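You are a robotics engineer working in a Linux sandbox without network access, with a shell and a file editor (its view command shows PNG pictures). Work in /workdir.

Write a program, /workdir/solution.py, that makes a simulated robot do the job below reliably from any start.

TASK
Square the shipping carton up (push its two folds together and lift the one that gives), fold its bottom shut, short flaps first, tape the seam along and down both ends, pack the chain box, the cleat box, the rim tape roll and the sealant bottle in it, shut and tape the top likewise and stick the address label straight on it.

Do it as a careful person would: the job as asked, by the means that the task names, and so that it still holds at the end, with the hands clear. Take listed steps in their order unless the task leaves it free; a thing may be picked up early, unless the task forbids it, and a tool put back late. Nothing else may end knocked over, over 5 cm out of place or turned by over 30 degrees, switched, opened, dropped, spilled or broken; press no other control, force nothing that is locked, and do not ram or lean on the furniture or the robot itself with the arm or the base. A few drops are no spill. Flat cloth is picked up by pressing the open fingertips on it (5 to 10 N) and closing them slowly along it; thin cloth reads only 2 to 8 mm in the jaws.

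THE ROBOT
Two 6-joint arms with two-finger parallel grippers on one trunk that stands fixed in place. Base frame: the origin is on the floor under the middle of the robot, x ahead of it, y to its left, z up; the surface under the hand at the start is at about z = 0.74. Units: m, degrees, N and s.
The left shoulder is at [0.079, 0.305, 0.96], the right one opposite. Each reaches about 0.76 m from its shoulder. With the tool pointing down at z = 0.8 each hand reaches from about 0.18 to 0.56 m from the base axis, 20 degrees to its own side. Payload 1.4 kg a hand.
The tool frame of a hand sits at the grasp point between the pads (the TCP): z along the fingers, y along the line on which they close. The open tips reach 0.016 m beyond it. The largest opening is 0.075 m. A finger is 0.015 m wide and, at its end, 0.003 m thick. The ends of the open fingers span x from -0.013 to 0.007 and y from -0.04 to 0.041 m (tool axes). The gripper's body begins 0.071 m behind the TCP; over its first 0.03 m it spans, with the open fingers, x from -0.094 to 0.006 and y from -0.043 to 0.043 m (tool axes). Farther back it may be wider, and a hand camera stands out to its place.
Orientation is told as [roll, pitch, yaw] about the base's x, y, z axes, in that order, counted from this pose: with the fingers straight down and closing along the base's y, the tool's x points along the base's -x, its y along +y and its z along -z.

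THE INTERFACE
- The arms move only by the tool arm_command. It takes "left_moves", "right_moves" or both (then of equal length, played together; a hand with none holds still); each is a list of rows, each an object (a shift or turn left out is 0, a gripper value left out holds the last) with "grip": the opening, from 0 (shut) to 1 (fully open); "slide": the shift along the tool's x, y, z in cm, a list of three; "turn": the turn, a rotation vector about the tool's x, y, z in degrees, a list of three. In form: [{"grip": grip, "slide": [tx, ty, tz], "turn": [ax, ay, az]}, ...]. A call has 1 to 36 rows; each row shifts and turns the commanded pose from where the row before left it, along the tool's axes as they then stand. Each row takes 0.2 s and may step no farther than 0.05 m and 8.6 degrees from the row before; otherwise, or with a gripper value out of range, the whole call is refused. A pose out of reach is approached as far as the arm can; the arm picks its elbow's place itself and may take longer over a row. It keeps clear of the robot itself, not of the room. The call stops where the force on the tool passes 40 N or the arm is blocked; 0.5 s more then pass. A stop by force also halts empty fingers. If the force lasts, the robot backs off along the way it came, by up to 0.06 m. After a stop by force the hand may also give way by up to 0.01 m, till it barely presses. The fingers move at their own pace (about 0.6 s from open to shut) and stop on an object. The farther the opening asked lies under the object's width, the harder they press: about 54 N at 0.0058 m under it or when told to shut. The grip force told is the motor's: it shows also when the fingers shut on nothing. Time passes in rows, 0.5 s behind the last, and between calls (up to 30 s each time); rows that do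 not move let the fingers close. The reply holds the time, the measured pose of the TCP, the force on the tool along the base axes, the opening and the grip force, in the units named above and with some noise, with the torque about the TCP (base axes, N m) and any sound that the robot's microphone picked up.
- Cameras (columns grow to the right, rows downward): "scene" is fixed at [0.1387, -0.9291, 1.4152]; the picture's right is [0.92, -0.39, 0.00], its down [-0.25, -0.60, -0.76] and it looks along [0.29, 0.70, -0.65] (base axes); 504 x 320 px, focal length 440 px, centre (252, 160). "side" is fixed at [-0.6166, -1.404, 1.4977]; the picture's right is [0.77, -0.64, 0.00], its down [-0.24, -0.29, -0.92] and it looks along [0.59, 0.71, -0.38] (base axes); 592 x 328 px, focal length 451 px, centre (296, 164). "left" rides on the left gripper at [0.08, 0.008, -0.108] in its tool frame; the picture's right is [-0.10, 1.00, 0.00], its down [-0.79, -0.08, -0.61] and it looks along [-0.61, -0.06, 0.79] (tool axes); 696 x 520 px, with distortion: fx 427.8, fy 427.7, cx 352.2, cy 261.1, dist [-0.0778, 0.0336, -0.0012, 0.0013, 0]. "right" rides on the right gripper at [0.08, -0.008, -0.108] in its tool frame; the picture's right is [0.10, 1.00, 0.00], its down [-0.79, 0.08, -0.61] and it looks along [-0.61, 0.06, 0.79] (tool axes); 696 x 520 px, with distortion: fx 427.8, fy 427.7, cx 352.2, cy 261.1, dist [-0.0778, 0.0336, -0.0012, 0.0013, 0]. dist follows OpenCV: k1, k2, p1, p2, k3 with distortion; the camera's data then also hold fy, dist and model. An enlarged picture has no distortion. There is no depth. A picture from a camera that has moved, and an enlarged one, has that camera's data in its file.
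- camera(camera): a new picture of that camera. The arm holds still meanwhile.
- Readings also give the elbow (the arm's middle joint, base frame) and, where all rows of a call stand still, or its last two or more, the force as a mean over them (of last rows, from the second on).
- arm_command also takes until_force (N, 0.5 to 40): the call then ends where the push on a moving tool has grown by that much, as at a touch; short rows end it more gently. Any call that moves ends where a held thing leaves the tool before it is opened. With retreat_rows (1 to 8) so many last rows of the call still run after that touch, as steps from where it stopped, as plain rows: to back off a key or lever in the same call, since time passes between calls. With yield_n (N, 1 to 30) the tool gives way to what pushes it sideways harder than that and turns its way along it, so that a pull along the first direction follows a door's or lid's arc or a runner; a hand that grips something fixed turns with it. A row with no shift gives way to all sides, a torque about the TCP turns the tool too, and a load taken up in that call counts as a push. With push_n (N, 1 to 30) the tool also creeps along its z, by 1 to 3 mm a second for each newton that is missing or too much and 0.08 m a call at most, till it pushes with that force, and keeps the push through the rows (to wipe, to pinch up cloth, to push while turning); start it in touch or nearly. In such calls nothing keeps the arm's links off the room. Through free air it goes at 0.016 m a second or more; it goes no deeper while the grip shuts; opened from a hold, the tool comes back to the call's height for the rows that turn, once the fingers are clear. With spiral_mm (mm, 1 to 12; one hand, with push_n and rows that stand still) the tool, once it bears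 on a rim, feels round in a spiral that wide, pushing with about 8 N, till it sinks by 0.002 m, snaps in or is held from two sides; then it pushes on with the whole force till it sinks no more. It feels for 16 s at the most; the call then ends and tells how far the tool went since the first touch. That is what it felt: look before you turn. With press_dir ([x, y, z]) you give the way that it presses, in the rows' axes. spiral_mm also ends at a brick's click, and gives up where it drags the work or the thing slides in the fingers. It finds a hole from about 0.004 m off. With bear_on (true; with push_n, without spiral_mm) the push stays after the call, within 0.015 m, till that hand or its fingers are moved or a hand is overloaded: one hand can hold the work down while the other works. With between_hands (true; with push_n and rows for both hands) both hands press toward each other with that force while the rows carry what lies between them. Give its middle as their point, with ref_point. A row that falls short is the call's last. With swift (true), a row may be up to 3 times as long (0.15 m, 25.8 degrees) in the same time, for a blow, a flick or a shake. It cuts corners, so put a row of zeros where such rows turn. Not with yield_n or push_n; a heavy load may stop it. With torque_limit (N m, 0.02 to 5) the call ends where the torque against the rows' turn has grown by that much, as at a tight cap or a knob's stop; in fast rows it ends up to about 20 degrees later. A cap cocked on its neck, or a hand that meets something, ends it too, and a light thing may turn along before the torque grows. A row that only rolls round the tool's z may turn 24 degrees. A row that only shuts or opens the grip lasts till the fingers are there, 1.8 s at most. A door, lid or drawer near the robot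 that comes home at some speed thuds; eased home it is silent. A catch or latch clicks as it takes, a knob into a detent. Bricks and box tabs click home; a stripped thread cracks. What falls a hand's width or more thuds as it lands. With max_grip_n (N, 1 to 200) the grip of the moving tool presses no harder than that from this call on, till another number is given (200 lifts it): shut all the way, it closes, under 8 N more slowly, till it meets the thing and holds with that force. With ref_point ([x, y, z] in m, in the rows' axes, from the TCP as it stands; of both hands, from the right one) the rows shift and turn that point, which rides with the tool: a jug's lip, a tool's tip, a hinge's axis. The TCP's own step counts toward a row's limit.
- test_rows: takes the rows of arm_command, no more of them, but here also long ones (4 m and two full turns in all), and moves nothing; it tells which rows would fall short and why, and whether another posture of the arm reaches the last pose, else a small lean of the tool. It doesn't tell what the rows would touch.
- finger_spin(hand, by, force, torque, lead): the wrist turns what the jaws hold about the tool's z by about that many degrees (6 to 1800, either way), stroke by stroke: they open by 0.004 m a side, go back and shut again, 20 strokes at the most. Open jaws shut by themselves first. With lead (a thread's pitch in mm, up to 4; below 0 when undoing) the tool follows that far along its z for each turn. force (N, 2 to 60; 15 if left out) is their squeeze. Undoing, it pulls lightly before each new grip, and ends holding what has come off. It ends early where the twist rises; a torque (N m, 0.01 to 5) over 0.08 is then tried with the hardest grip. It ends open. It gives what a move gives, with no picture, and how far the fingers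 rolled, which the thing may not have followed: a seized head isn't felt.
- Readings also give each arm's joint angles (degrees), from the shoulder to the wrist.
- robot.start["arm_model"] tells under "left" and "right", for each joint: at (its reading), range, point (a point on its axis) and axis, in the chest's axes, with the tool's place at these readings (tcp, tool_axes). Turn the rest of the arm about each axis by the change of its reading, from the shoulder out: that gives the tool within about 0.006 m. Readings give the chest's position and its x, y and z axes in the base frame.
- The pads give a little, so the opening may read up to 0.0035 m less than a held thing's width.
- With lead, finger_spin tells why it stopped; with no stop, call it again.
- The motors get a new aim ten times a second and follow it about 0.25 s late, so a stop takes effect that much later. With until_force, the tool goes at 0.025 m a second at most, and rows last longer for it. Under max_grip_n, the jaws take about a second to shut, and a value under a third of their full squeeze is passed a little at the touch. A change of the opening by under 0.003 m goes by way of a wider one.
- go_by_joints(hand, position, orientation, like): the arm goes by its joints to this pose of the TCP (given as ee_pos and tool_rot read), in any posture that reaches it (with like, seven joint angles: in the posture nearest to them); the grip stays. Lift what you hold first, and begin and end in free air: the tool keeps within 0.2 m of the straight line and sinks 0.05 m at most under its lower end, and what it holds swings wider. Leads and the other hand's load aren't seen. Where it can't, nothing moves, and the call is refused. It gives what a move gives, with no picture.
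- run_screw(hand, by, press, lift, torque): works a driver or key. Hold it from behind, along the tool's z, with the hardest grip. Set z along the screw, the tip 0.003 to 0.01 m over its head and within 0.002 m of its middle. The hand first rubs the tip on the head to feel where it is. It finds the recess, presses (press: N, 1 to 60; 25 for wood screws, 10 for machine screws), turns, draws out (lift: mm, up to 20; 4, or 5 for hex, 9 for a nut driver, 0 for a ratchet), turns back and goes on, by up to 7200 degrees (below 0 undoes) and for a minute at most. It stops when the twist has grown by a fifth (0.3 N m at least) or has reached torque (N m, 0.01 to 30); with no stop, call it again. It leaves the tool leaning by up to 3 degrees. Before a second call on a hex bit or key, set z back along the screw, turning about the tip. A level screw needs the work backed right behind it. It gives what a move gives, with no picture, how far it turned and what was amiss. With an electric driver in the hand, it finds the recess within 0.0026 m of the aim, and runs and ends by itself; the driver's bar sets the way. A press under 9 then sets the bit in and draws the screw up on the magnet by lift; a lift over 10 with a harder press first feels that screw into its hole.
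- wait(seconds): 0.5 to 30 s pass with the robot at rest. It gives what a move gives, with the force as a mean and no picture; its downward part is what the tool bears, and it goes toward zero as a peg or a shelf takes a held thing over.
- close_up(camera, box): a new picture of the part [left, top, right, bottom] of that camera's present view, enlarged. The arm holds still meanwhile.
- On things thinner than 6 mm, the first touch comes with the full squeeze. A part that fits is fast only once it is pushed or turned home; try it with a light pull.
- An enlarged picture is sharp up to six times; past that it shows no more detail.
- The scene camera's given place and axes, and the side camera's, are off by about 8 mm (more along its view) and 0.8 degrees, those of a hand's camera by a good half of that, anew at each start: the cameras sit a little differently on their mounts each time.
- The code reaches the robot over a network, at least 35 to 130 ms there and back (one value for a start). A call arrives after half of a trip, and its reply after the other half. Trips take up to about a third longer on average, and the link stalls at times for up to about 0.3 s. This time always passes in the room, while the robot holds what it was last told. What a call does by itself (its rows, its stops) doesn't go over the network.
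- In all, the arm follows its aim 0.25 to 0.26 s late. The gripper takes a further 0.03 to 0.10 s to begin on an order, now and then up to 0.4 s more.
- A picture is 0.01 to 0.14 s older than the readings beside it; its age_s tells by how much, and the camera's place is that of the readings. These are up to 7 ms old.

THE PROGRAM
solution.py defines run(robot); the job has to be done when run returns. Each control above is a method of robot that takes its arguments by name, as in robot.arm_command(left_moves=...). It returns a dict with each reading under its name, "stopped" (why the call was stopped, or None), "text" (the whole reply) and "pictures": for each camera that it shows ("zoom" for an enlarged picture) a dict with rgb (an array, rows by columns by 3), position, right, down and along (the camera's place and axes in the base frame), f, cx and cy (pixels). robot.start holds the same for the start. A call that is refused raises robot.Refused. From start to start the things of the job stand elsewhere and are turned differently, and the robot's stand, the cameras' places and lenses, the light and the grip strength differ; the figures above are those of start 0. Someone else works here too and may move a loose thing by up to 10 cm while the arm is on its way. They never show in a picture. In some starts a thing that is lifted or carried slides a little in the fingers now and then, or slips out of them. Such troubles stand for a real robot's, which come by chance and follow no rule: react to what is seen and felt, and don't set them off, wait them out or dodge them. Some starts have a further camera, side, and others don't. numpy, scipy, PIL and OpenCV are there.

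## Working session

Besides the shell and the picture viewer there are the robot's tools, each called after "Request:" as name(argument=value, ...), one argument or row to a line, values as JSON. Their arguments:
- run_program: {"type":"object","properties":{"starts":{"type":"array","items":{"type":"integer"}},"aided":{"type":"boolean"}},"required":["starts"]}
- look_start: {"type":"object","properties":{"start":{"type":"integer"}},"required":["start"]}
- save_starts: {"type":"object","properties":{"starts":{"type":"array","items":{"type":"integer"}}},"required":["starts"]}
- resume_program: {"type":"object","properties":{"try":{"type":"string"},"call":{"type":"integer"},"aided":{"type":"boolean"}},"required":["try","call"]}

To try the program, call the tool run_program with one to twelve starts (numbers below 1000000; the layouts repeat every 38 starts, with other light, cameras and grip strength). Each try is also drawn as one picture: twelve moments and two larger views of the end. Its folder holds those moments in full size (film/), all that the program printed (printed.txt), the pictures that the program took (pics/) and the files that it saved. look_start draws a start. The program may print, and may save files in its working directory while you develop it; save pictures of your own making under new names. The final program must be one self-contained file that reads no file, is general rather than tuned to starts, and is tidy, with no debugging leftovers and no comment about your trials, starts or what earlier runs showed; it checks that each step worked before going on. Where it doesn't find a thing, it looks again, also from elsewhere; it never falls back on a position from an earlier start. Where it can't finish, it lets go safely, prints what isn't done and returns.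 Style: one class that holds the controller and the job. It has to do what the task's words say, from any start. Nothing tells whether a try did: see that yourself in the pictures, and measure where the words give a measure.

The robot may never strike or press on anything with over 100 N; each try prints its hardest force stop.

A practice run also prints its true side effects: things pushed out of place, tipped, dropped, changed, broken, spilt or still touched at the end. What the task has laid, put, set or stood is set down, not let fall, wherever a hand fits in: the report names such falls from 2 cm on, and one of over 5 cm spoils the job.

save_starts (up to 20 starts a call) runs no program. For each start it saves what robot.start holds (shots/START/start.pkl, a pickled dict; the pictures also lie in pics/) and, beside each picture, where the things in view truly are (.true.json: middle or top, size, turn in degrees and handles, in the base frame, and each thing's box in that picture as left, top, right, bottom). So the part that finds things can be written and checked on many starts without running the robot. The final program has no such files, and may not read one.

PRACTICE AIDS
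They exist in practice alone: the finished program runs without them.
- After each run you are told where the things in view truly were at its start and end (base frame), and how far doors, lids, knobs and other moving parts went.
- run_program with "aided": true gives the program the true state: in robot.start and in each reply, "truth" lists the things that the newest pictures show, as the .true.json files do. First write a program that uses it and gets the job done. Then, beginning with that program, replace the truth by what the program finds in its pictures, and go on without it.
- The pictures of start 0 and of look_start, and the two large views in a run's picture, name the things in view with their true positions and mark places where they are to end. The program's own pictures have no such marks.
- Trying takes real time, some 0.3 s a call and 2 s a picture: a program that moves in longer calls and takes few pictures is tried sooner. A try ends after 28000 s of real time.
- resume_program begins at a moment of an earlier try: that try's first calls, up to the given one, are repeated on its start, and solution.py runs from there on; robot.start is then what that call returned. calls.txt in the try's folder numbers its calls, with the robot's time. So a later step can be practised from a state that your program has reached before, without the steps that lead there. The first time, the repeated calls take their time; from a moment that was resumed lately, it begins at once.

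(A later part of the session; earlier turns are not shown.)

Request:
run_program(
  starts=[242,243,244,245,246,247,248,249,250,251,252,253],
)

```text
start 242: the program ran to its end; ended at 1963 s after 903 calls; force stops 0; side effects: none; picture: runs/088_start242/film.png
truly, at the start (base frame, m): shipping carton middle [0.422, -0.195, 0.742], turned -70.0 degrees; chain box middle [0.448, 0.051, 0.754], turned -98.0 degrees; shipping carton inside top [0.378, -0.212, 0.818], turned -70.0 degrees; cleat box middle [0.359, 0.183, 0.753], turned -81.0 degrees; rim tape roll middle [0.598, -0.068, 0.753], turned -75.0 degrees; sealant bottle middle [0.352, -0.029, 0.777], turned 166.0 degrees; address label middle [0.595, 0.157, 0.815], turned -88.0 degrees; shipping carton left bottom flap middle [0.33, -0.198, 0.748], turned to 0.0 degrees (shut 90.0, open 0.0); shipping carton front bottom flap middle [0.337, -0.227, 0.742], turned to 0.0 degrees (shut 90.0, open 0.0); shipping carton left wall middle [0.412, -0.167, 0.748], turned to 2.0 degrees (shut 90.0, open 0.0); shipping carton left top flap middle [0.494, -0.136, 0.748], turned to 0.0 degrees (shut 90.0, open 0.0); shipping carton front top flap middle [0.508, -0.163, 0.742], turned to 0.0 degrees (shut 90.0, open 0.0); shipping carton back bottom flap middle [0.389, -0.368, 0.751], turned to 0.0 degrees (shut 90.0, open 0.0); shipping carton back wall middle [0.475, -0.336, 0.751], turned to 178.0 degrees (shut 90.0, open 0.0); shipping carton right bottom flap middle [0.403, -0.394, 0.744], turned to -0.0 degrees (shut 90.0, open 0.0); shipping carton right wall middle [0.485, -0.364, 0.744], turned to 2.0 degrees (shut 90.0, open 0.0)
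truly, at the end (base frame, m): shipping carton middle [0.46, -0.105, 0.795], turned -46.0 degrees; chain box middle [0.446, -0.177, 0.761], turned 137.0 degrees; shipping carton inside top [0.404, -0.158, 0.748], turned -46.0 degrees; cleat box middle [0.375, -0.107, 0.76], turned -62.0 degrees; rim tape roll middle [0.416, -0.156, 0.788], turned 15.0 degrees; sealant bottle middle [0.377, -0.201, 0.78], turned 85.0 degrees; address label middle [0.438, -0.136, 0.85], turned -136.0 degrees
truly, parts that move: shipping carton left bottom flap turns from 90 (shut) to 0 (open) degrees: 0 at the start, 0 to 154.4 on the way, 89.7 at the end; shipping carton front bottom flap turns from 90 (shut) to 0 (open) degrees: 0 at the start, 0 to 90.4 on the way, 90 at the end; shipping carton left wall turns from 90 (shut) to 0 (open) degrees: 2 at the start, 2 to 135 on the way, 87.4 at the end; shipping carton left top flap turns from 90 (shut) to 0 (open) degrees: 0 at the start, 0 to 155.1 on the way, 93.8 at the end; shipping carton front top flap turns from 90 (shut) to 0 (open) degrees: 0 at the start, -23.4 to 90.4 on the way, 90.4 at the end; shipping carton back bottom flap turns from 90 (shut) to 0 (open) degrees: 0 at the start, -22.9 to 90.4 on the way, 90 at the end; shipping carton back wall turns from 90 (shut) to 0 (open) degrees: 178 at the start, 45 to 178 on the way, 92.6 at the end; shipping carton right bottom flap turns from 90 (shut) to 0 (open) degrees: -0 at the start, -0 to 153.7 on the way, 89.7 at the end
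The carton is packed, taped and labelled.

start 243: the program ran to its end; ended at 1958 s after 943 calls; force stops 0; side effects: none; picture: runs/088_start243/film.png
truly, at the start (base frame, m): shipping carton middle [0.473, -0.178, 0.742], turned -61.0 degrees; chain box middle [0.462, 0.095, 0.754], turned 161.0 degrees; shipping carton inside top [0.432, -0.201, 0.818], turned -61.0 degrees; cleat box middle [0.535, 0.202, 0.753], turned 124.0 degrees; rim tape roll middle [0.592, 0.025, 0.753], turned -159.0 degrees; sealant bottle middle [0.426, 0.014, 0.777], turned -99.0 degrees; address label middle [0.69, 0.113, 0.815], turned -87.0 degrees; shipping carton left bottom flap middle [0.382, -0.195, 0.748], turned to 0.0 degrees (shut 90.0, open 0.0); shipping carton front bottom flap middle [0.394, -0.223, 0.742], turned to 0.0 degrees (shut 90.0, open 0.0); shipping carton left wall middle [0.459, -0.152, 0.748], turned to 2.0 degrees (shut 90.0, open 0.0); pad pin middle [0.515, 0.348, 0.766], turned 14.0 degrees; pin board middle [0.55, 0.345, 0.754], turned -90.0 degrees; shipping carton back bottom flap middle [0.467, -0.354, 0.751], turned to 0.0 degrees (shut 90.0, open 0.0); transport wedge middle [0.585, 0.344, 0.779], turned -90.0 degrees; shipping carton left top flap middle [0.535, -0.109, 0.748], turned to 0.0 degrees (shut 90.0, open 0.0); shipping carton front top flap middle [0.553, -0.134, 0.742], turned to 0.0 degrees (shut 90.0, open 0.0)
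truly, at the end (base frame, m): shipping carton middle [0.463, -0.102, 0.795], turned -47.0 degrees; chain box middle [0.451, -0.175, 0.761], turned 136.0 degrees; shipping carton inside top [0.407, -0.155, 0.748], turned -47.0 degrees; cleat box middle [0.384, -0.102, 0.76], turned 118.0 degrees; rim tape roll middle [0.426, -0.155, 0.788], turned 126.0 degrees; sealant bottle middle [0.384, -0.193, 0.78], turned -66.0 degrees; address label middle [0.44, -0.13, 0.85], turned -137.0 degrees
truly, parts that move: shipping carton left bottom flap turns from 90 (shut) to 0 (open) degrees: 0 at the start, 0 to 154.7 on the way, 89.7 at the end; shipping carton front bottom flap turns from 90 (shut) to 0 (open) degrees: 0 at the start, -3.3 to 90.4 on the way, 90 at the end; shipping carton left wall turns from 90 (shut) to 0 (open) degrees: 2 at the start, 2 to 135 on the way, 87.4 at the end; shipping carton back bottom flap turns from 90 (shut) to 0 (open) degrees: 0 at the start, -26.8 to 90.4 on the way, 90 at the end; shipping carton left top flap turns from 90 (shut) to 0 (open) degrees: 0 at the start, 0 to 154.9 on the way, 93.6 at the end; shipping carton front top flap turns from 90 (shut) to 0 (open) degrees: 0 at the start, -20.8 to 90.4 on the way, 90.4 at the end; shipping carton right bottom flap turns from 90 (shut) to 0 (open) degrees: -0 at the start, -0 to 152.5 on the way, 89.7 at the end; shipping carton back wall turns from 90 (shut) to 0 (open) degrees: 178 at the start, 45 to 178 on the way, 92.6 at the end
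The carton is packed, taped and labelled.

start 244: the program ran to its end; ended at 1954 s after 923 calls; force stops 0; side effects: none; picture: runs/088_start244/film.png
truly, at the start (base frame, m): shipping carton middle [0.483, -0.189, 0.742], turned -74.0 degrees; chain box middle [0.406, 0.199, 0.754], turned 168.0 degrees; shipping carton inside top [0.438, -0.202, 0.818], turned -74.0 degrees; cleat box middle [0.417, -0.002, 0.753], turned 84.0 degrees; rim tape roll middle [0.339, -0.06, 0.753], turned 107.0 degrees; sealant bottle middle [0.502, -0.018, 0.777], turned -53.0 degrees; address label middle [0.639, 0.088, 0.815], turned -62.0 degrees; shipping carton left bottom flap middle [0.391, -0.184, 0.748], turned to 0.0 degrees (shut 90.0, open 0.0); shipping carton front bottom flap middle [0.395, -0.214, 0.742], turned to 0.0 degrees (shut 90.0, open 0.0); shipping carton left wall middle [0.475, -0.16, 0.748], turned to 2.0 degrees (shut 90.0, open 0.0); shipping carton back bottom flap middle [0.435, -0.358, 0.751], turned to 0.0 degrees (shut 90.0, open 0.0); pad pin middle [0.465, 0.348, 0.766], turned 14.0 degrees; shipping carton right bottom flap middle [0.447, -0.386, 0.744], turned to -0.0 degrees (shut 90.0, open 0.0); shipping carton back wall middle [0.523, -0.334, 0.751], turned to 178.0 degrees (shut 90.0, open 0.0); transport wedge middle [0.535, 0.344, 0.779], turned -90.0 degrees; pin board middle [0.5, 0.345, 0.754], turned -90.0 degrees
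truly, at the end (base frame, m): shipping carton middle [0.451, -0.103, 0.795], turned -46.0 degrees; chain box middle [0.441, -0.175, 0.761], turned -42.0 degrees; shipping carton inside top [0.396, -0.156, 0.748], turned -46.0 degrees; cleat box middle [0.372, -0.106, 0.76], turned 120.0 degrees; rim tape roll middle [0.412, -0.152, 0.788], turned 48.0 degrees; sealant bottle middle [0.37, -0.196, 0.78], turned -171.0 degrees; address label middle [0.431, -0.129, 0.85], turned -135.0 degrees
truly, parts that move: shipping carton left bottom flap turns from 90 (shut) to 0 (open) degrees: 0 at the start, 0 to 154.3 on the way, 89.7 at the end; shipping carton front bottom flap turns from 90 (shut) to 0 (open) degrees: 0 at the start, 0 to 90.4 on the way, 90 at the end; shipping carton left wall turns from 90 (shut) to 0 (open) degrees: 2 at the start, 2 to 135 on the way, 87.4 at the end; shipping carton back bottom flap turns from 90 (shut) to 0 (open) degrees: 0 at the start, -24.4 to 90.4 on the way, 90 at the end; shipping carton right bottom flap turns from 90 (shut) to 0 (open) degrees: -0 at the start, -0 to 153.1 on the way, 89.7 at the end; shipping carton back wall turns from 90 (shut) to 0 (open) degrees: 178 at the start, 45 to 178 on the way, 92.6 at the end; shipping carton left top flap turns from 90 (shut) to 0 (open) degrees: 0 at the start, 0 to 155.1 on the way, 93.7 at the end; shipping carton right wall turns from 90 (shut) to 0 (open) degrees: 2 at the start, 2 to 135 on the way, 87.4 at the end
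The carton is packed, taped and labelled.

start 245: the program ran to its end; ended at 2214 s after 1009 calls; force stops 0; side effects: none; picture: runs/088_start245/film.png
truly, at the start (base frame, m): shipping carton middle [0.499, -0.32, 0.742], turned -103.0 degrees; chain box middle [0.367, 0.07, 0.754], turned -138.0 degrees; shipping carton inside top [0.454, -0.309, 0.818], turned -103.0 degrees; cleat box middle [0.433, -0.158, 0.753], turned 171.0 degrees; rim tape roll middle [0.491, 0.095, 0.753], turned 119.0 degrees; sealant bottle middle [0.569, -0.105, 0.777], turned -32.0 degrees; address label middle [0.597, 0.064, 0.815], turned -74.0 degrees; shipping carton left bottom flap middle [0.421, -0.271, 0.748], turned to 0.0 degrees (shut 90.0, open 0.0); shipping carton front bottom flap middle [0.411, -0.299, 0.742], turned to 0.0 degrees (shut 90.0, open 0.0); pad pin middle [0.465, 0.248, 0.766], turned 14.0 degrees; shipping carton back bottom flap middle [0.376, -0.445, 0.751], turned to 0.0 degrees (shut 90.0, open 0.0); pad board middle [0.5, 0.515, 0.752], turned -90.0 degrees; shipping carton left wall middle [0.506, -0.291, 0.748], turned to 2.0 degrees (shut 90.0, open 0.0); transport wedge middle [0.535, 0.244, 0.779], turned -90.0 degrees; pin board middle [0.5, 0.245, 0.754], turned -90.0 degrees; shipping carton right bottom flap middle [0.373, -0.475, 0.744], turned to -0.0 degrees (shut 90.0, open 0.0)
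truly, at the end (base frame, m): shipping carton middle [0.461, -0.105, 0.795], turned -45.0 degrees; chain box middle [0.444, -0.188, 0.761], turned 139.0 degrees; shipping carton inside top [0.407, -0.16, 0.748], turned -45.0 degrees; cleat box middle [0.372, -0.11, 0.76], turned 120.0 degrees; rim tape roll middle [0.417, -0.159, 0.788], turned -164.0 degrees; sealant bottle middle [0.379, -0.201, 0.78], turned -75.0 degrees; address label middle [0.437, -0.137, 0.85], turned -135.0 degrees
truly, parts that move: shipping carton left bottom flap turns from 90 (shut) to 0 (open) degrees: 0 at the start, -0.8 to 153.4 on the way, 89.7 at the end; shipping carton front bottom flap turns from 90 (shut) to 0 (open) degrees: 0 at the start, 0 to 90.4 on the way, 90 at the end; shipping carton back bottom flap turns from 90 (shut) to 0 (open) degrees: 0 at the start, -23.1 to 90.4 on the way, 90 at the end; shipping carton left wall turns from 90 (shut) to 0 (open) degrees: 2 at the start, 2 to 135 on the way, 87.4 at the end; shipping carton right bottom flap turns from 90 (shut) to 0 (open) degrees: -0 at the start, -0 to 153.8 on the way, 89.7 at the end; shipping carton back wall turns from 90 (shut) to 0 (open) degrees: 178 at the start, 45 to 178 on the way, 92.6 at the end; shipping carton right wall turns from 90 (shut) to 0 (open) degrees: 2 at the start, 2 to 135 on the way, 87.4 at the end; shipping carton left top flap turns from 90 (shut) to 0 (open) degrees: 0 at the start, 0 to 155.6 on the way, 93.9 at the end
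The carton is packed, taped and labelled.

start 246: the program ran to its end; ended at 2060 s after 943 calls; force stops 0; side effects: none; picture: runs/088_start246/film.png
truly, at the start (base frame, m): shipping carton middle [0.514, -0.25, 0.742], turned -113.0 degrees; chain box middle [0.389, 0.118, 0.754], turned 9.0 degrees; shipping carton inside top [0.471, -0.232, 0.818], turned -113.0 degrees; cleat box middle [0.509, 0.073, 0.753], turned 49.0 degrees; rim tape roll middle [0.553, -0.048, 0.753], turned -70.0 degrees; sealant bottle middle [0.343, -0.044, 0.777], turned -87.0 degrees; address label middle [0.648, 0.07, 0.815], turned -96.0 degrees; shipping carton left bottom flap middle [0.445, -0.188, 0.748], turned to 0.0 degrees (shut 90.0, open 0.0); shipping carton front bottom flap middle [0.43, -0.214, 0.742], turned to 0.0 degrees (shut 90.0, open 0.0); pad pin middle [0.465, 0.298, 0.766], turned 14.0 degrees; shipping carton back bottom flap middle [0.37, -0.352, 0.751], turned to 0.0 degrees (shut 90.0, open 0.0); shipping carton right bottom flap middle [0.362, -0.381, 0.744], turned to -0.0 degrees (shut 90.0, open 0.0); transport wedge middle [0.535, 0.294, 0.779], turned -90.0 degrees; pin board middle [0.5, 0.295, 0.754], turned -90.0 degrees; shipping carton left wall middle [0.526, -0.223, 0.748], turned to 2.0 degrees (shut 90.0, open 0.0); pad board middle [0.5, 0.565, 0.752], turned -90.0 degrees
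truly, at the end (base frame, m): shipping carton middle [0.455, -0.106, 0.795], turned -45.0 degrees; chain box middle [0.443, -0.18, 0.761], turned -42.0 degrees; cleat box middle [0.369, -0.105, 0.76], turned 120.0 degrees; rim tape roll middle [0.413, -0.154, 0.788], turned 142.0 degrees; sealant bottle middle [0.377, -0.2, 0.78], turned -34.0 degrees; address label middle [0.431, -0.142, 0.85], turned -136.0 degrees
truly, parts that move: shipping carton left bottom flap turns from 90 (shut) to 0 (open) degrees: 0 at the start, 0 to 153.5 on the way, 89.7 at the end; shipping carton front bottom flap turns from 90 (shut) to 0 (open) degrees: 0 at the start, -1.4 to 90.4 on the way, 90 at the end; shipping carton back bottom flap turns from 90 (shut) to 0 (open) degrees: 0 at the start, -22.1 to 90.4 on the way, 90 at the end; shipping carton right bottom flap turns from 90 (shut) to 0 (open) degrees: -0 at the start, -0 to 154 on the way, 89.7 at the end; shipping carton left wall turns from 90 (shut) to 0 (open) degrees: 2 at the start, 2 to 135 on the way, 87.5 at the end; shipping carton back wall turns from 90 (shut) to 0 (open) degrees: 178 at the start, 45 to 178 on the way, 92.5 at the end; shipping carton right wall turns from 90 (shut) to 0 (open) degrees: 2 at the start, 2 to 135 on the way, 87.5 at the end; shipping carton left top flap turns from 90 (shut) to 0 (open) degrees: 0 at the start, 0 to 154.6 on the way, 93.3 at the end
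Trying to pack the chain box: the arms stopped: stopped in row 6 (left hand): the held thing left the tool; the commanded pose is now the measured one
Trying to pack the cleat box: the arms stopped: stopped in row 2 (left hand): the held thing left the tool; the commanded pose is now the measured one
The carton is packed, taped and labelled.

start 247: the program ran to its end; ended at 2254 s after 1014 calls; force stops 0; side effects: none; picture: runs/088_start247/film.png
truly, at the start (base frame, m): shipping carton middle [0.499, -0.289, 0.742], turned -107.0 degrees; chain box middle [0.523, 0.035, 0.754], turned 71.0 degrees; shipping carton inside top [0.454, -0.275, 0.818], turned -107.0 degrees; cleat box middle [0.376, 0.085, 0.753], turned 51.0 degrees; rim tape roll middle [0.374, -0.067, 0.753], turned 24.0 degrees; sealant bottle middle [0.499, -0.065, 0.777], turned 111.0 degrees; address label middle [0.658, 0.0, 0.815], turned -94.0 degrees; shipping carton back bottom flap middle [0.369, -0.406, 0.751], turned to 0.0 degrees (shut 90.0, open 0.0); shipping carton front bottom flap middle [0.411, -0.263, 0.742], turned to 0.0 degrees (shut 90.0, open 0.0); shipping carton left bottom flap middle [0.424, -0.235, 0.748], turned to 0.0 degrees (shut 90.0, open 0.0); shipping carton right bottom flap middle [0.364, -0.436, 0.744], turned to -0.0 degrees (shut 90.0, open 0.0); shipping carton back wall middle [0.456, -0.432, 0.751], turned to 178.0 degrees (shut 90.0, open 0.0); shipping carton left wall middle [0.507, -0.26, 0.748], turned to 2.0 degrees (shut 90.0, open 0.0); shipping carton right wall middle [0.447, -0.462, 0.744], turned to 2.0 degrees (shut 90.0, open 0.0); pad board middle [0.5, 0.515, 0.752], turned -90.0 degrees; shipping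 carton back top flap middle [0.544, -0.459, 0.751], turned to 0.0 degrees (shut 90.0, open 0.0)
truly, at the end (base frame, m): shipping carton middle [0.471, -0.106, 0.795], turned -46.0 degrees; chain box middle [0.456, -0.184, 0.761], turned 137.0 degrees; shipping carton inside top [0.416, -0.159, 0.748], turned -46.0 degrees; cleat box middle [0.386, -0.105, 0.76], turned -62.0 degrees; rim tape roll middle [0.427, -0.157, 0.788], turned -96.0 degrees; sealant bottle middle [0.387, -0.2, 0.78], turned 99.0 degrees; address label middle [0.658, 0.0, 0.815], turned -94.0 degrees; red tape gun middle [0.372, -0.654, 0.767], turned 97.0 degrees
truly, parts that move: shipping carton back bottom flap turns from 90 (shut) to 0 (open) degrees: 0 at the start, -21.9 to 90.4 on the way, 90 at the end; shipping carton front bottom flap turns from 90 (shut) to 0 (open) degrees: 0 at the start, -0.2 to 90.4 on the way, 90 at the end; shipping carton left bottom flap turns from 90 (shut) to 0 (open) degrees: 0 at the start, 0 to 154 on the way, 89.7 at the end; shipping carton right bottom flap turns from 90 (shut) to 0 (open) degrees: -0 at the start, -0 to 153 on the way, 89.7 at the end; shipping carton back wall turns from 90 (shut) to 0 (open) degrees: 178 at the start, 45 to 178 on the way, 92.5 at the end; shipping carton left wall turns from 90 (shut) to 0 (open) degrees: 2 at the start, 2 to 135 on the way, 87.5 at the end; shipping carton right wall turns from 90 (shut) to 0 (open) degrees: 2 at the start, 2 to 135 on the way, 87.5 at the end; shipping carton back top flap turns from 90 (shut) to 0 (open) degrees: 0 at the start, 0 to 90.4 on the way, 53.3 at the end
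Trying to pack the sealant bottle: the arms stopped: stopped in row 11 (right hand): the held thing left the tool; the commanded pose is now the measured one
Trying to tape the top: the arms stopped: stopped in row 21 (right hand): the held thing left the tool; the commanded pose is now the measured one
Trying to tape the top: the tape gun is not to be found
Trying to tape the top: the tape gun is not to be found
Trying to tape the top: the tape gun is not to be found
Trying to tape the top: the tape gun is not to be found
Trying to tape the top: the tape gun is not to be found
Trying to tape the top: the tape gun is not to be found
Trying to tape the top: the tape gun is not to be found
Trying to tape the top: the tape gun is not to be found
Trying to tape the top: the tape gun is not to be found
Not done: tape the top, stick the label on

start 248: the program ran to its end; ended at 1940 s after 909 calls; force stops 0; side effects: none; picture: runs/088_start248/film.png
truly, at the start (base frame, m): shipping carton middle [0.517, -0.172, 0.742], turned -105.0 degrees; chain box middle [0.434, 0.197, 0.754], turned 102.0 degrees; shipping carton inside top [0.471, -0.16, 0.818], turned -105.0 degrees; cleat box middle [0.416, 0.084, 0.753], turned 11.0 degrees; rim tape roll middle [0.524, 0.046, 0.753], turned 168.0 degrees; sealant bottle middle [0.404, 0.006, 0.777], turned -91.0 degrees; address label middle [0.628, 0.12, 0.815], turned -66.0 degrees; shipping carton front bottom flap middle [0.428, -0.149, 0.742], turned to 0.0 degrees (shut 90.0, open 0.0); shipping carton left bottom flap middle [0.44, -0.121, 0.748], turned to 0.0 degrees (shut 90.0, open 0.0); shipping carton back bottom flap middle [0.391, -0.294, 0.751], turned to 0.0 degrees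 (shut 90.0, open 0.0); shipping carton right bottom flap middle [0.387, -0.324, 0.744], turned to -0.0 degrees (shut 90.0, open 0.0); shipping carton left wall middle [0.524, -0.143, 0.748], turned to 2.0 degrees (shut 90.0, open 0.0); shipping carton back wall middle [0.479, -0.317, 0.751], turned to 178.0 degrees (shut 90.0, open 0.0); shipping carton right wall middle [0.471, -0.346, 0.744], turned to 2.0 degrees (shut 90.0, open 0.0); pad pin middle [0.515, 0.348, 0.766], turned 14.0 degrees; shipping carton left top flap middle [0.609, -0.165, 0.748], turned to 0.0 degrees (shut 90.0, open 0.0)
truly, at the end (base frame, m): shipping carton middle [0.447, -0.105, 0.795], turned -46.0 degrees; chain box middle [0.43, -0.182, 0.761], turned 138.0 degrees; shipping carton inside top [0.392, -0.159, 0.748], turned -46.0 degrees; cleat box middle [0.366, -0.106, 0.76], turned -61.0 degrees; rim tape roll middle [0.405, -0.154, 0.788], turned -54.0 degrees; sealant bottle middle [0.369, -0.2, 0.78], turned -38.0 degrees; address label middle [0.421, -0.14, 0.85], turned -137.0 degrees
truly, parts that move: shipping carton front bottom flap turns from 90 (shut) to 0 (open) degrees: 0 at the start, -2.9 to 90.4 on the way, 90 at the end; shipping carton left bottom flap turns from 90 (shut) to 0 (open) degrees: 0 at the start, 0 to 153.4 on the way, 89.7 at the end; shipping carton back bottom flap turns from 90 (shut) to 0 (open) degrees: 0 at the start, -23 to 90.4 on the way, 90 at the end; shipping carton right bottom flap turns from 90 (shut) to 0 (open) degrees: -0 at the start, -0 to 154 on the way, 89.7 at the end; shipping carton left wall turns from 90 (shut) to 0 (open) degrees: 2 at the start, 2 to 135 on the way, 87.4 at the end; shipping carton back wall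 turns from 90 (shut) to 0 (open) degrees: 178 at the start, 45 to 178 on the way, 92.6 at the end; shipping carton right wall turns from 90 (shut) to 0 (open) degrees: 2 at the start, 2 to 135 on the way, 87.4 at the end; shipping carton left top flap turns from 90 (shut) to 0 (open) degrees: 0 at the start, 0 to 155.1 on the way, 93.7 at the end
The carton is packed, taped and labelled.

start 249: the program ran to its end; ended at 1919 s after 862 calls; force stops 0; side effects: none; picture: runs/088_start249/film.png
truly, at the start (base frame, m): shipping carton middle [0.44, -0.218, 0.742], turned -89.0 degrees; chain box middle [0.341, 0.147, 0.754], turned -88.0 degrees; shipping carton inside top [0.392, -0.219, 0.818], turned -89.0 degrees; cleat box middle [0.515, 0.175, 0.753], turned -90.0 degrees; rim tape roll middle [0.509, -0.014, 0.753], turned -170.0 degrees; sealant bottle middle [0.45, 0.174, 0.777], turned 164.0 degrees; address label middle [0.59, 0.06, 0.815], turned -90.0 degrees; shipping carton left bottom flap middle [0.352, -0.189, 0.748], turned to 0.0 degrees (shut 90.0, open 0.0); shipping carton front bottom flap middle [0.348, -0.219, 0.742], turned to 0.0 degrees (shut 90.0, open 0.0); shipping carton left wall middle [0.439, -0.188, 0.748], turned to 2.0 degrees (shut 90.0, open 0.0); shipping carton back bottom flap middle [0.35, -0.369, 0.751], turned to 0.0 degrees (shut 90.0, open 0.0); pad board middle [0.5, 0.565, 0.752], turned -90.0 degrees; transport wedge middle [0.535, 0.294, 0.779], turned -90.0 degrees; pin board middle [0.5, 0.295, 0.754], turned -90.0 degrees; shipping carton left top flap middle [0.527, -0.187, 0.748], turned to 0.0 degrees (shut 90.0, open 0.0); shipping carton right bottom flap middle [0.354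, -0.399, 0.744], turned to -0.0 degrees (shut 90.0, open 0.0)
truly, at the end (base frame, m): shipping carton middle [0.467, -0.098, 0.795], turned -47.0 degrees; chain box middle [0.456, -0.179, 0.761], turned -43.0 degrees; shipping carton inside top [0.411, -0.151, 0.748], turned -47.0 degrees; cleat box middle [0.383, -0.099, 0.76], turned -63.0 degrees; rim tape roll middle [0.423, -0.15, 0.788], turned -170.0 degrees; sealant bottle middle [0.383, -0.196, 0.78], turned 52.0 degrees; address label middle [0.441, -0.129, 0.85], turned -137.0 degrees
truly, parts that move: shipping carton left bottom flap turns from 90 (shut) to 0 (open) degrees: 0 at the start, 0 to 154.1 on the way, 89.7 at the end; shipping carton front bottom flap turns from 90 (shut) to 0 (open) degrees: 0 at the start, 0 to 90.4 on the way, 90 at the end; shipping carton left wall turns from 90 (shut) to 0 (open) degrees: 2 at the start, 2 to 135 on the way, 87.4 at the end; shipping carton back bottom flap turns from 90 (shut) to 0 (open) degrees: 0 at the start, -25.1 to 90.4 on the way, 90 at the end; shipping carton left top flap turns from 90 (shut) to 0 (open) degrees: 0 at the start, 0 to 155.2 on the way, 93.8 at the end; shipping carton right bottom flap turns from 90 (shut) to 0 (open) degrees: -0 at the start, -0 to 153.4 on the way, 89.7 at the end; shipping carton back wall turns from 90 (shut) to 0 (open) degrees: 178 at the start, 45 to 178 on the way, 92.6 at the end; shipping carton front top flap turns from 90 (shut) to 0 (open) degrees: 0 at the start, -22.8 to 90.4 on the way, 90.4 at the end
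The carton is packed, taped and labelled.

start 250: the program ran to its end; ended at 2035 s after 935 calls; force stops 0; side effects: none; picture: runs/088_start250/film.png
truly, at the start (base frame, m): shipping carton middle [0.423, -0.178, 0.742], turned -109.0 degrees; chain box middle [0.284, 0.005, 0.754], turned 9.0 degrees; shipping carton inside top [0.379, -0.163, 0.818], turned -109.0 degrees; cleat box middle [0.289, 0.11, 0.753], turned 18.0 degrees; rim tape roll middle [0.413, 0.042, 0.753], turned 72.0 degrees; sealant bottle middle [0.492, 0.028, 0.777], turned 45.0 degrees; address label middle [0.415, 0.194, 0.815], turned -75.0 degrees; shipping carton front bottom flap middle [0.337, -0.149, 0.742], turned to 0.0 degrees (shut 90.0, open 0.0); shipping carton left bottom flap middle [0.35, -0.121, 0.748], turned to 0.0 degrees (shut 90.0, open 0.0); shipping carton back bottom flap middle [0.288, -0.29, 0.751], turned to 0.0 degrees (shut 90.0, open 0.0); shipping carton left wall middle [0.433, -0.15, 0.748], turned to 2.0 degrees (shut 90.0, open 0.0); shipping carton back wall middle [0.375, -0.32, 0.751], turned to 178.0 degrees (shut 90.0, open 0.0); shipping carton right bottom flap middle [0.282, -0.32, 0.744], turned to -0.0 degrees (shut 90.0, open 0.0); shipping carton right wall middle [0.365, -0.349, 0.744], turned to 2.0 degrees (shut 90.0, open 0.0); shipping carton left top flap middle [0.516, -0.178, 0.748], turned to 0.0 degrees (shut 90.0, open 0.0); shipping carton front top flap middle [0.51, -0.208, 0.742], turned to 0.0 degrees (shut 90.0, open 0.0)
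truly, at the end (base frame, m): shipping carton middle [0.469, -0.102, 0.795], turned -46.0 degrees; chain box middle [0.455, -0.178, 0.761], turned 138.0 degrees; shipping carton inside top [0.414, -0.155, 0.748], turned -46.0 degrees; cleat box middle [0.385, -0.108, 0.76], turned -61.0 degrees; rim tape roll middle [0.427, -0.155, 0.788], turned -3.0 degrees; sealant bottle middle [0.385, -0.201, 0.78], turned -51.0 degrees; address label middle [0.446, -0.13, 0.85], turned -136.0 degrees; pad board middle [0.4, 0.615, 0.752], turned -90.0 degrees; red tape gun middle [0.415, -0.578, 0.769], turned 10.0 degrees
truly, parts that move: shipping carton front bottom flap turns from 90 (shut) to 0 (open) degrees: 0 at the start, -3.6 to 90.4 on the way, 90 at the end; shipping carton left bottom flap turns from 90 (shut) to 0 (open) degrees: 0 at the start, 0 to 154.8 on the way, 89.7 at the end; shipping carton back bottom flap turns from 90 (shut) to 0 (open) degrees: 0 at the start, -21.8 to 90.4 on the way, 90 at the end; shipping carton left wall turns from 90 (shut) to 0 (open) degrees: 2 at the start, 2 to 135 on the way, 87.4 at the end; shipping carton back wall turns from 90 (shut) to 0 (open) degrees: 178 at the start, 45 to 178 on the way, 92.6 at the end; shipping carton right bottom flap turns from 90 (shut) to 0 (open) degrees: -0 at the start, -0 to 153.3 on the way, 89.7 at the end; shipping carton right wall turns from 90 (shut) to 0 (open) degrees: 2 at the start, 2 to 135 on the way, 87.4 at the end; shipping carton left top flap turns from 90 (shut) to 0 (open) degrees: 0 at the start, 0 to 155.7 on the way, 94.1 at the end
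Trying to tape the bottom: the arms stopped: stopped in row 22 (right hand): the held thing left the tool; the commanded pose is now the measured one
The carton is packed, taped and labelled.

start 251: the program ran to its end; ended at 1972 s after 882 calls; force stops 0; side effects: none; picture: runs/088_start251/film.png
truly, at the start (base frame, m): shipping carton middle [0.465, -0.115, 0.742], turned -90.0 degrees; chain box middle [0.407, 0.277, 0.754], turned 17.0 degrees; shipping carton inside top [0.418, -0.115, 0.818], turned -90.0 degrees; cleat box middle [0.291, 0.105, 0.753], turned 88.0 degrees; rim tape roll middle [0.548, 0.022, 0.753], turned -80.0 degrees; sealant bottle middle [0.297, -0.045, 0.777], turned -79.0 degrees; address label middle [0.54, 0.16, 0.815], turned -90.0 degrees; shipping carton front bottom flap middle [0.374, -0.115, 0.742], turned to 0.0 degrees (shut 90.0, open 0.0); shipping carton left bottom flap middle [0.378, -0.085, 0.748], turned to 0.0 degrees (shut 90.0, open 0.0); shipping carton back bottom flap middle [0.374, -0.265, 0.751], turned to 0.0 degrees (shut 90.0, open 0.0); shipping carton right bottom flap middle [0.378, -0.295, 0.744], turned to -0.0 degrees (shut 90.0, open 0.0); shipping carton left wall middle [0.465, -0.085, 0.748], turned to 2.0 degrees (shut 90.0, open 0.0); shipping carton back wall middle [0.465, -0.265, 0.751], turned to 178.0 degrees (shut 90.0, open 0.0); shipping carton right wall middle [0.465, -0.295, 0.744], turned to 2.0 degrees (shut 90.0, open 0.0); label feeder middle [0.566, 0.16, 0.777], turned -90.0 degrees; shipping carton left top flap middle [0.552, -0.085, 0.748], turned to 0.0 degrees (shut 90.0, open 0.0)
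truly, at the end (base frame, m): shipping carton middle [0.457, -0.102, 0.795], turned -45.0 degrees; chain box middle [0.44, -0.181, 0.761], turned -41.0 degrees; shipping carton inside top [0.403, -0.157, 0.748], turned -45.0 degrees; cleat box middle [0.37, -0.109, 0.76], turned -59.0 degrees; rim tape roll middle [0.413, -0.157, 0.788], turned 130.0 degrees; sealant bottle middle [0.375, -0.204, 0.78], turned -129.0 degrees; address label middle [0.431, -0.133, 0.85], turned -134.0 degrees
truly, parts that move: shipping carton front bottom flap turns from 90 (shut) to 0 (open) degrees: 0 at the start, -2 to 90.4 on the way, 90 at the end; shipping carton left bottom flap turns from 90 (shut) to 0 (open) degrees: 0 at the start, 0 to 154.6 on the way, 89.7 at the end; shipping carton back bottom flap turns from 90 (shut) to 0 (open) degrees: 0 at the start, -22.9 to 90.4 on the way, 90 at the end; shipping carton right bottom flap turns from 90 (shut) to 0 (open) degrees: -0 at the start, -0 to 154.4 on the way, 89.7 at the end; shipping carton left wall turns from 90 (shut) to 0 (open) degrees: 2 at the start, 2 to 135 on the way, 87.4 at the end; shipping carton back wall turns from 90 (shut) to 0 (open) degrees: 178 at the start, 45 to 178 on the way, 92.6 at the end; shipping carton right wall turns from 90 (shut) to 0 (open) degrees: 2 at the start, 2 to 135 on the way, 87.4 at the end; shipping carton left top flap turns from 90 (shut) to 0 (open) degrees: 0 at the start, 0 to 154.2 on the way, 93.3 at the end
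The carton is packed, taped and labelled.

start 252: the program ran to its end; ended at 2040 s after 978 calls; force stops 0; side effects: none; picture: runs/088_start252/film.png
truly, at the start (base frame, m): shipping carton middle [0.426, -0.169, 0.742], turned -96.0 degrees; chain box middle [0.337, 0.177, 0.754], turned 16.0 degrees; shipping carton inside top [0.379, -0.163, 0.818], turned -96.0 degrees; cleat box middle [0.427, 0.009, 0.753], turned 27.0 degrees; rim tape roll middle [0.33, 0.013, 0.753], turned 147.0 degrees; sealant bottle middle [0.274, -0.069, 0.777], turned 41.0 degrees; address label middle [0.526, 0.061, 0.815], turned -95.0 degrees; shipping carton back bottom flap middle [0.318, -0.307, 0.751], turned to 0.0 degrees (shut 90.0, open 0.0); shipping carton front bottom flap middle [0.335, -0.158, 0.742], turned to 0.0 degrees (shut 90.0, open 0.0); shipping carton left bottom flap middle [0.342, -0.129, 0.748], turned to 0.0 degrees (shut 90.0, open 0.0); shipping carton back wall middle [0.409, -0.317, 0.751], turned to 178.0 degrees (shut 90.0, open 0.0); shipping carton right bottom flap middle [0.319, -0.338, 0.744], turned to -0.0 degrees (shut 90.0, open 0.0); shipping carton left wall middle [0.429, -0.139, 0.748], turned to 2.0 degrees (shut 90.0, open 0.0); shipping carton right wall middle [0.406, -0.348, 0.744], turned to 2.0 degrees (shut 90.0, open 0.0); pad pin middle [0.415, 0.298, 0.766], turned 14.0 degrees; shipping carton back top flap middle [0.5, -0.328, 0.751], turned to 0.0 degrees (shut 90.0, open 0.0)
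truly, at the end (base frame, m): shipping carton middle [0.472, -0.101, 0.795], turned -46.0 degrees; chain box middle [0.458, -0.176, 0.761], turned -41.0 degrees; shipping carton inside top [0.417, -0.154, 0.748], turned -46.0 degrees; cleat box middle [0.39, -0.104, 0.76], turned 119.0 degrees; rim tape roll middle [0.431, -0.15, 0.788], turned -20.0 degrees; sealant bottle middle [0.393, -0.195, 0.78], turned 167.0 degrees; address label middle [0.447, -0.129, 0.85], turned -136.0 degrees
truly, parts that move: shipping carton back bottom flap turns from 90 (shut) to 0 (open) degrees: 0 at the start, -23.1 to 90.4 on the way, 90 at the end; shipping carton front bottom flap turns from 90 (shut) to 0 (open) degrees: 0 at the start, -3.4 to 90.4 on the way, 90 at the end; shipping carton left bottom flap turns from 90 (shut) to 0 (open) degrees: 0 at the start, 0 to 154.5 on the way, 89.7 at the end; shipping carton back wall turns from 90 (shut) to 0 (open) degrees: 178 at the start, 45 to 178 on the way, 92.5 at the end; shipping carton right bottom flap turns from 90 (shut) to 0 (open) degrees: -0 at the start, -0 to 152.8 on the way, 89.7 at the end; shipping carton left wall turns from 90 (shut) to 0 (open) degrees: 2 at the start, 2 to 135 on the way, 87.5 at the end; shipping carton right wall turns from 90 (shut) to 0 (open) degrees: 2 at the start, 2 to 135 on the way, 87.5 at the end; shipping carton back top flap turns from 90 (shut) to 0 (open) degrees: 0 at the start, -0.2 to 90.4 on the way, 89.8 at the end
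Trying to tape the bottom: the arms stopped: stopped in row 8 (right hand): the held thing left the tool; the commanded pose is now the measured one
Trying to pack the chain box: the chain box is not in the jaws as it should be
Trying to pack the cleat box: the cleat box is not where it was
The carton is packed, taped and labelled.

start 253: the program ran to its end; ended at 2218 s after 1008 calls; force stops 0; side effects: none; picture: runs/088_start253/film.png
truly, at the start (base frame, m): shipping carton middle [0.438, -0.292, 0.742], turned -86.0 degrees; chain box middle [0.364, 0.118, 0.754], turned 121.0 degrees; shipping carton inside top [0.391, -0.295, 0.818], turned -86.0 degrees; cleat box middle [0.442, -0.01, 0.753], turned -150.0 degrees; rim tape roll middle [0.552, -0.071, 0.753], turned 179.0 degrees; sealant bottle middle [0.354, -0.026, 0.777], turned -98.0 degrees; address label middle [0.548, 0.072, 0.815], turned -82.0 degrees; shipping carton left bottom flap middle [0.349, -0.267, 0.748], turned to 0.0 degrees (shut 90.0, open 0.0); shipping carton front bottom flap middle [0.347, -0.298, 0.742], turned to 0.0 degrees (shut 90.0, open 0.0); shipping carton left wall middle [0.436, -0.262, 0.748], turned to 2.0 degrees (shut 90.0, open 0.0); shipping carton back bottom flap middle [0.356, -0.447, 0.751], turned to 0.0 degrees (shut 90.0, open 0.0); pad pin middle [0.465, 0.249, 0.766], turned 14.0 degrees; shipping carton left top flap middle [0.523, -0.257, 0.748], turned to 0.0 degrees (shut 90.0, open 0.0); pad board middle [0.5, 0.515, 0.752], turned -90.0 degrees; shipping carton right bottom flap middle [0.362, -0.477, 0.744], turned to -0.0 degrees (shut 90.0, open 0.0); shipping carton back wall middle [0.447, -0.442, 0.751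], turned to 178.0 degrees (shut 90.0, open 0.0)
truly, at the end (base frame, m): shipping carton middle [0.457, -0.099, 0.795], turned -45.0 degrees; chain box middle [0.445, -0.175, 0.761], turned 138.0 degrees; shipping carton inside top [0.403, -0.153, 0.748], turned -45.0 degrees; cleat box middle [0.375, -0.105, 0.76], turned -62.0 degrees; rim tape roll middle [0.417, -0.151, 0.788], turned -50.0 degrees; sealant bottle middle [0.38, -0.196, 0.78], turned -45.0 degrees; address label middle [0.431, -0.131, 0.85], turned -134.0 degrees
truly, parts that move: shipping carton left bottom flap turns from 90 (shut) to 0 (open) degrees: 0 at the start, 0 to 154 on the way, 89.7 at the end; shipping carton front bottom flap turns from 90 (shut) to 0 (open) degrees: 0 at the start, 0 to 90.4 on the way, 90 at the end; shipping carton left wall turns from 90 (shut) to 0 (open) degrees: 2 at the start, 2 to 135 on the way, 87.4 at the end; shipping carton back bottom flap turns from 90 (shut) to 0 (open) degrees: 0 at the start, -27.8 to 90.5 on the way, 90 at the end; shipping carton left top flap turns from 90 (shut) to 0 (open) degrees: 0 at the start, 0 to 154.9 on the way, 93.7 at the end; shipping carton right bottom flap turns from 90 (shut) to 0 (open) degrees: -0 at the start, -0 to 153.6 on the way, 89.7 at the end; shipping carton back wall turns from 90 (shut) to 0 (open) degrees: 178 at the start, 45 to 178 on the way, 92.6 at the end; shipping carton front top flap turns from 90 (shut) to 0 (open) degrees: 0 at the start, -22.6 to 90.4 on the way, 90.4 at the end
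Trying to pack the chain box: the chain box is not in the jaws as it should be
Trying to pack the rim tape roll: the rim tape roll is not in the jaws as it should be
The carton is packed, taped and labelled.
```

```bash
cd /workdir; cp job.py tmp/job_088.py
tail -75 runs/088_start247/calls.txt | cut -c1-170; ls runs/088_start247/pics | tail -30
```

```text
940 2074.1 s arm_command
941 2074.2 s camera
942 2074.4 s close_up
943 2074.6 s close_up
944 2084.4 s arm_command
945 2085.2 s arm_command
946 2085.3 s camera
947 2090.5 s arm_command
948 2091.7 s arm_command
949 2093.1 s arm_command
950 2101.1 s arm_command
951 2101.9 s arm_command
952 2107.7 s arm_command
953 2107.8 s camera
954 2108.0 s close_up
955 2108.1 s close_up
956 2113.8 s arm_command
957 2113.9 s camera
958 2121.7 s arm_command
959 2121.8 s camera
960 2121.9 s close_up
961 2122.1 s close_up
962 2131.2 s arm_command
963 2131.2 s camera
964 2135.0 s arm_command
965 2136.2 s arm_command
966 2137.6 s arm_command
967 2145.1 s arm_command
968 2148.0 s arm_command
969 2148.1 s camera
970 2148.3 s close_up
971 2148.4 s close_up
972 2156.6 s arm_command
973 2156.7 s camera
974 2162.8 s arm_command
975 2162.9 s camera
976 2163.0 s close_up
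977 2163.2 s close_up
978 2169.2 s arm_command
979 2169.3 s camera
980 2173.2 s arm_command
981 2174.6 s arm_command
982 2182.5 s arm_command
983 2185.0 s arm_command
984 2185.1 s camera
985 2185.3 s close_up
986 2185.4 s close_up
987 2190.6 s arm_command
988 2190.8 s camera
989 2197.7 s arm_command
990 2197.8 s camera
991 2197.9 s close_up
992 2198.1 s close_up
993 2206.0 s arm_command
994 2206.2 s camera
995 2209.4 s arm_command
996 2210.7 s arm_command
997 2218.5 s arm_command
998 2219.5 s arm_command
999 2222.1 s arm_command
1000 2222.2 s camera
1001 2222.3 s close_up
1002 2222.4 s close_up
1003 2230.0 s arm_command
1004 2230.1 s camera
1005 2237.2 s arm_command
1006 2237.3 s camera
1007 2237.5 s close_up
1008 2237.6 s close_up
1009 2242.3 s arm_command
1010 2242.4 s camera
1011 2245.6 s arm_command
1012 2246.9 s arm_command
1013 2248.3 s arm_command
1014 2254.1 s arm_command
969_right.json
969_right.png
971_right.json
971_right.png
972_zoom.json
972_zoom.png
973_zoom.json
973_zoom.png
975_right.json
975_right.png
982_right.json
982_right.png
983_zoom.json
983_zoom.png
984_zoom.json
984_zoom.png
986_right.json
986_right.png
988_right.json
988_right.png
989_zoom.json
989_zoom.png
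990_zoom.json
990_zoom.png
992_right.json
992_right.png
998_right.json
998_right.png
999_zoom.json
999_zoom.png
```

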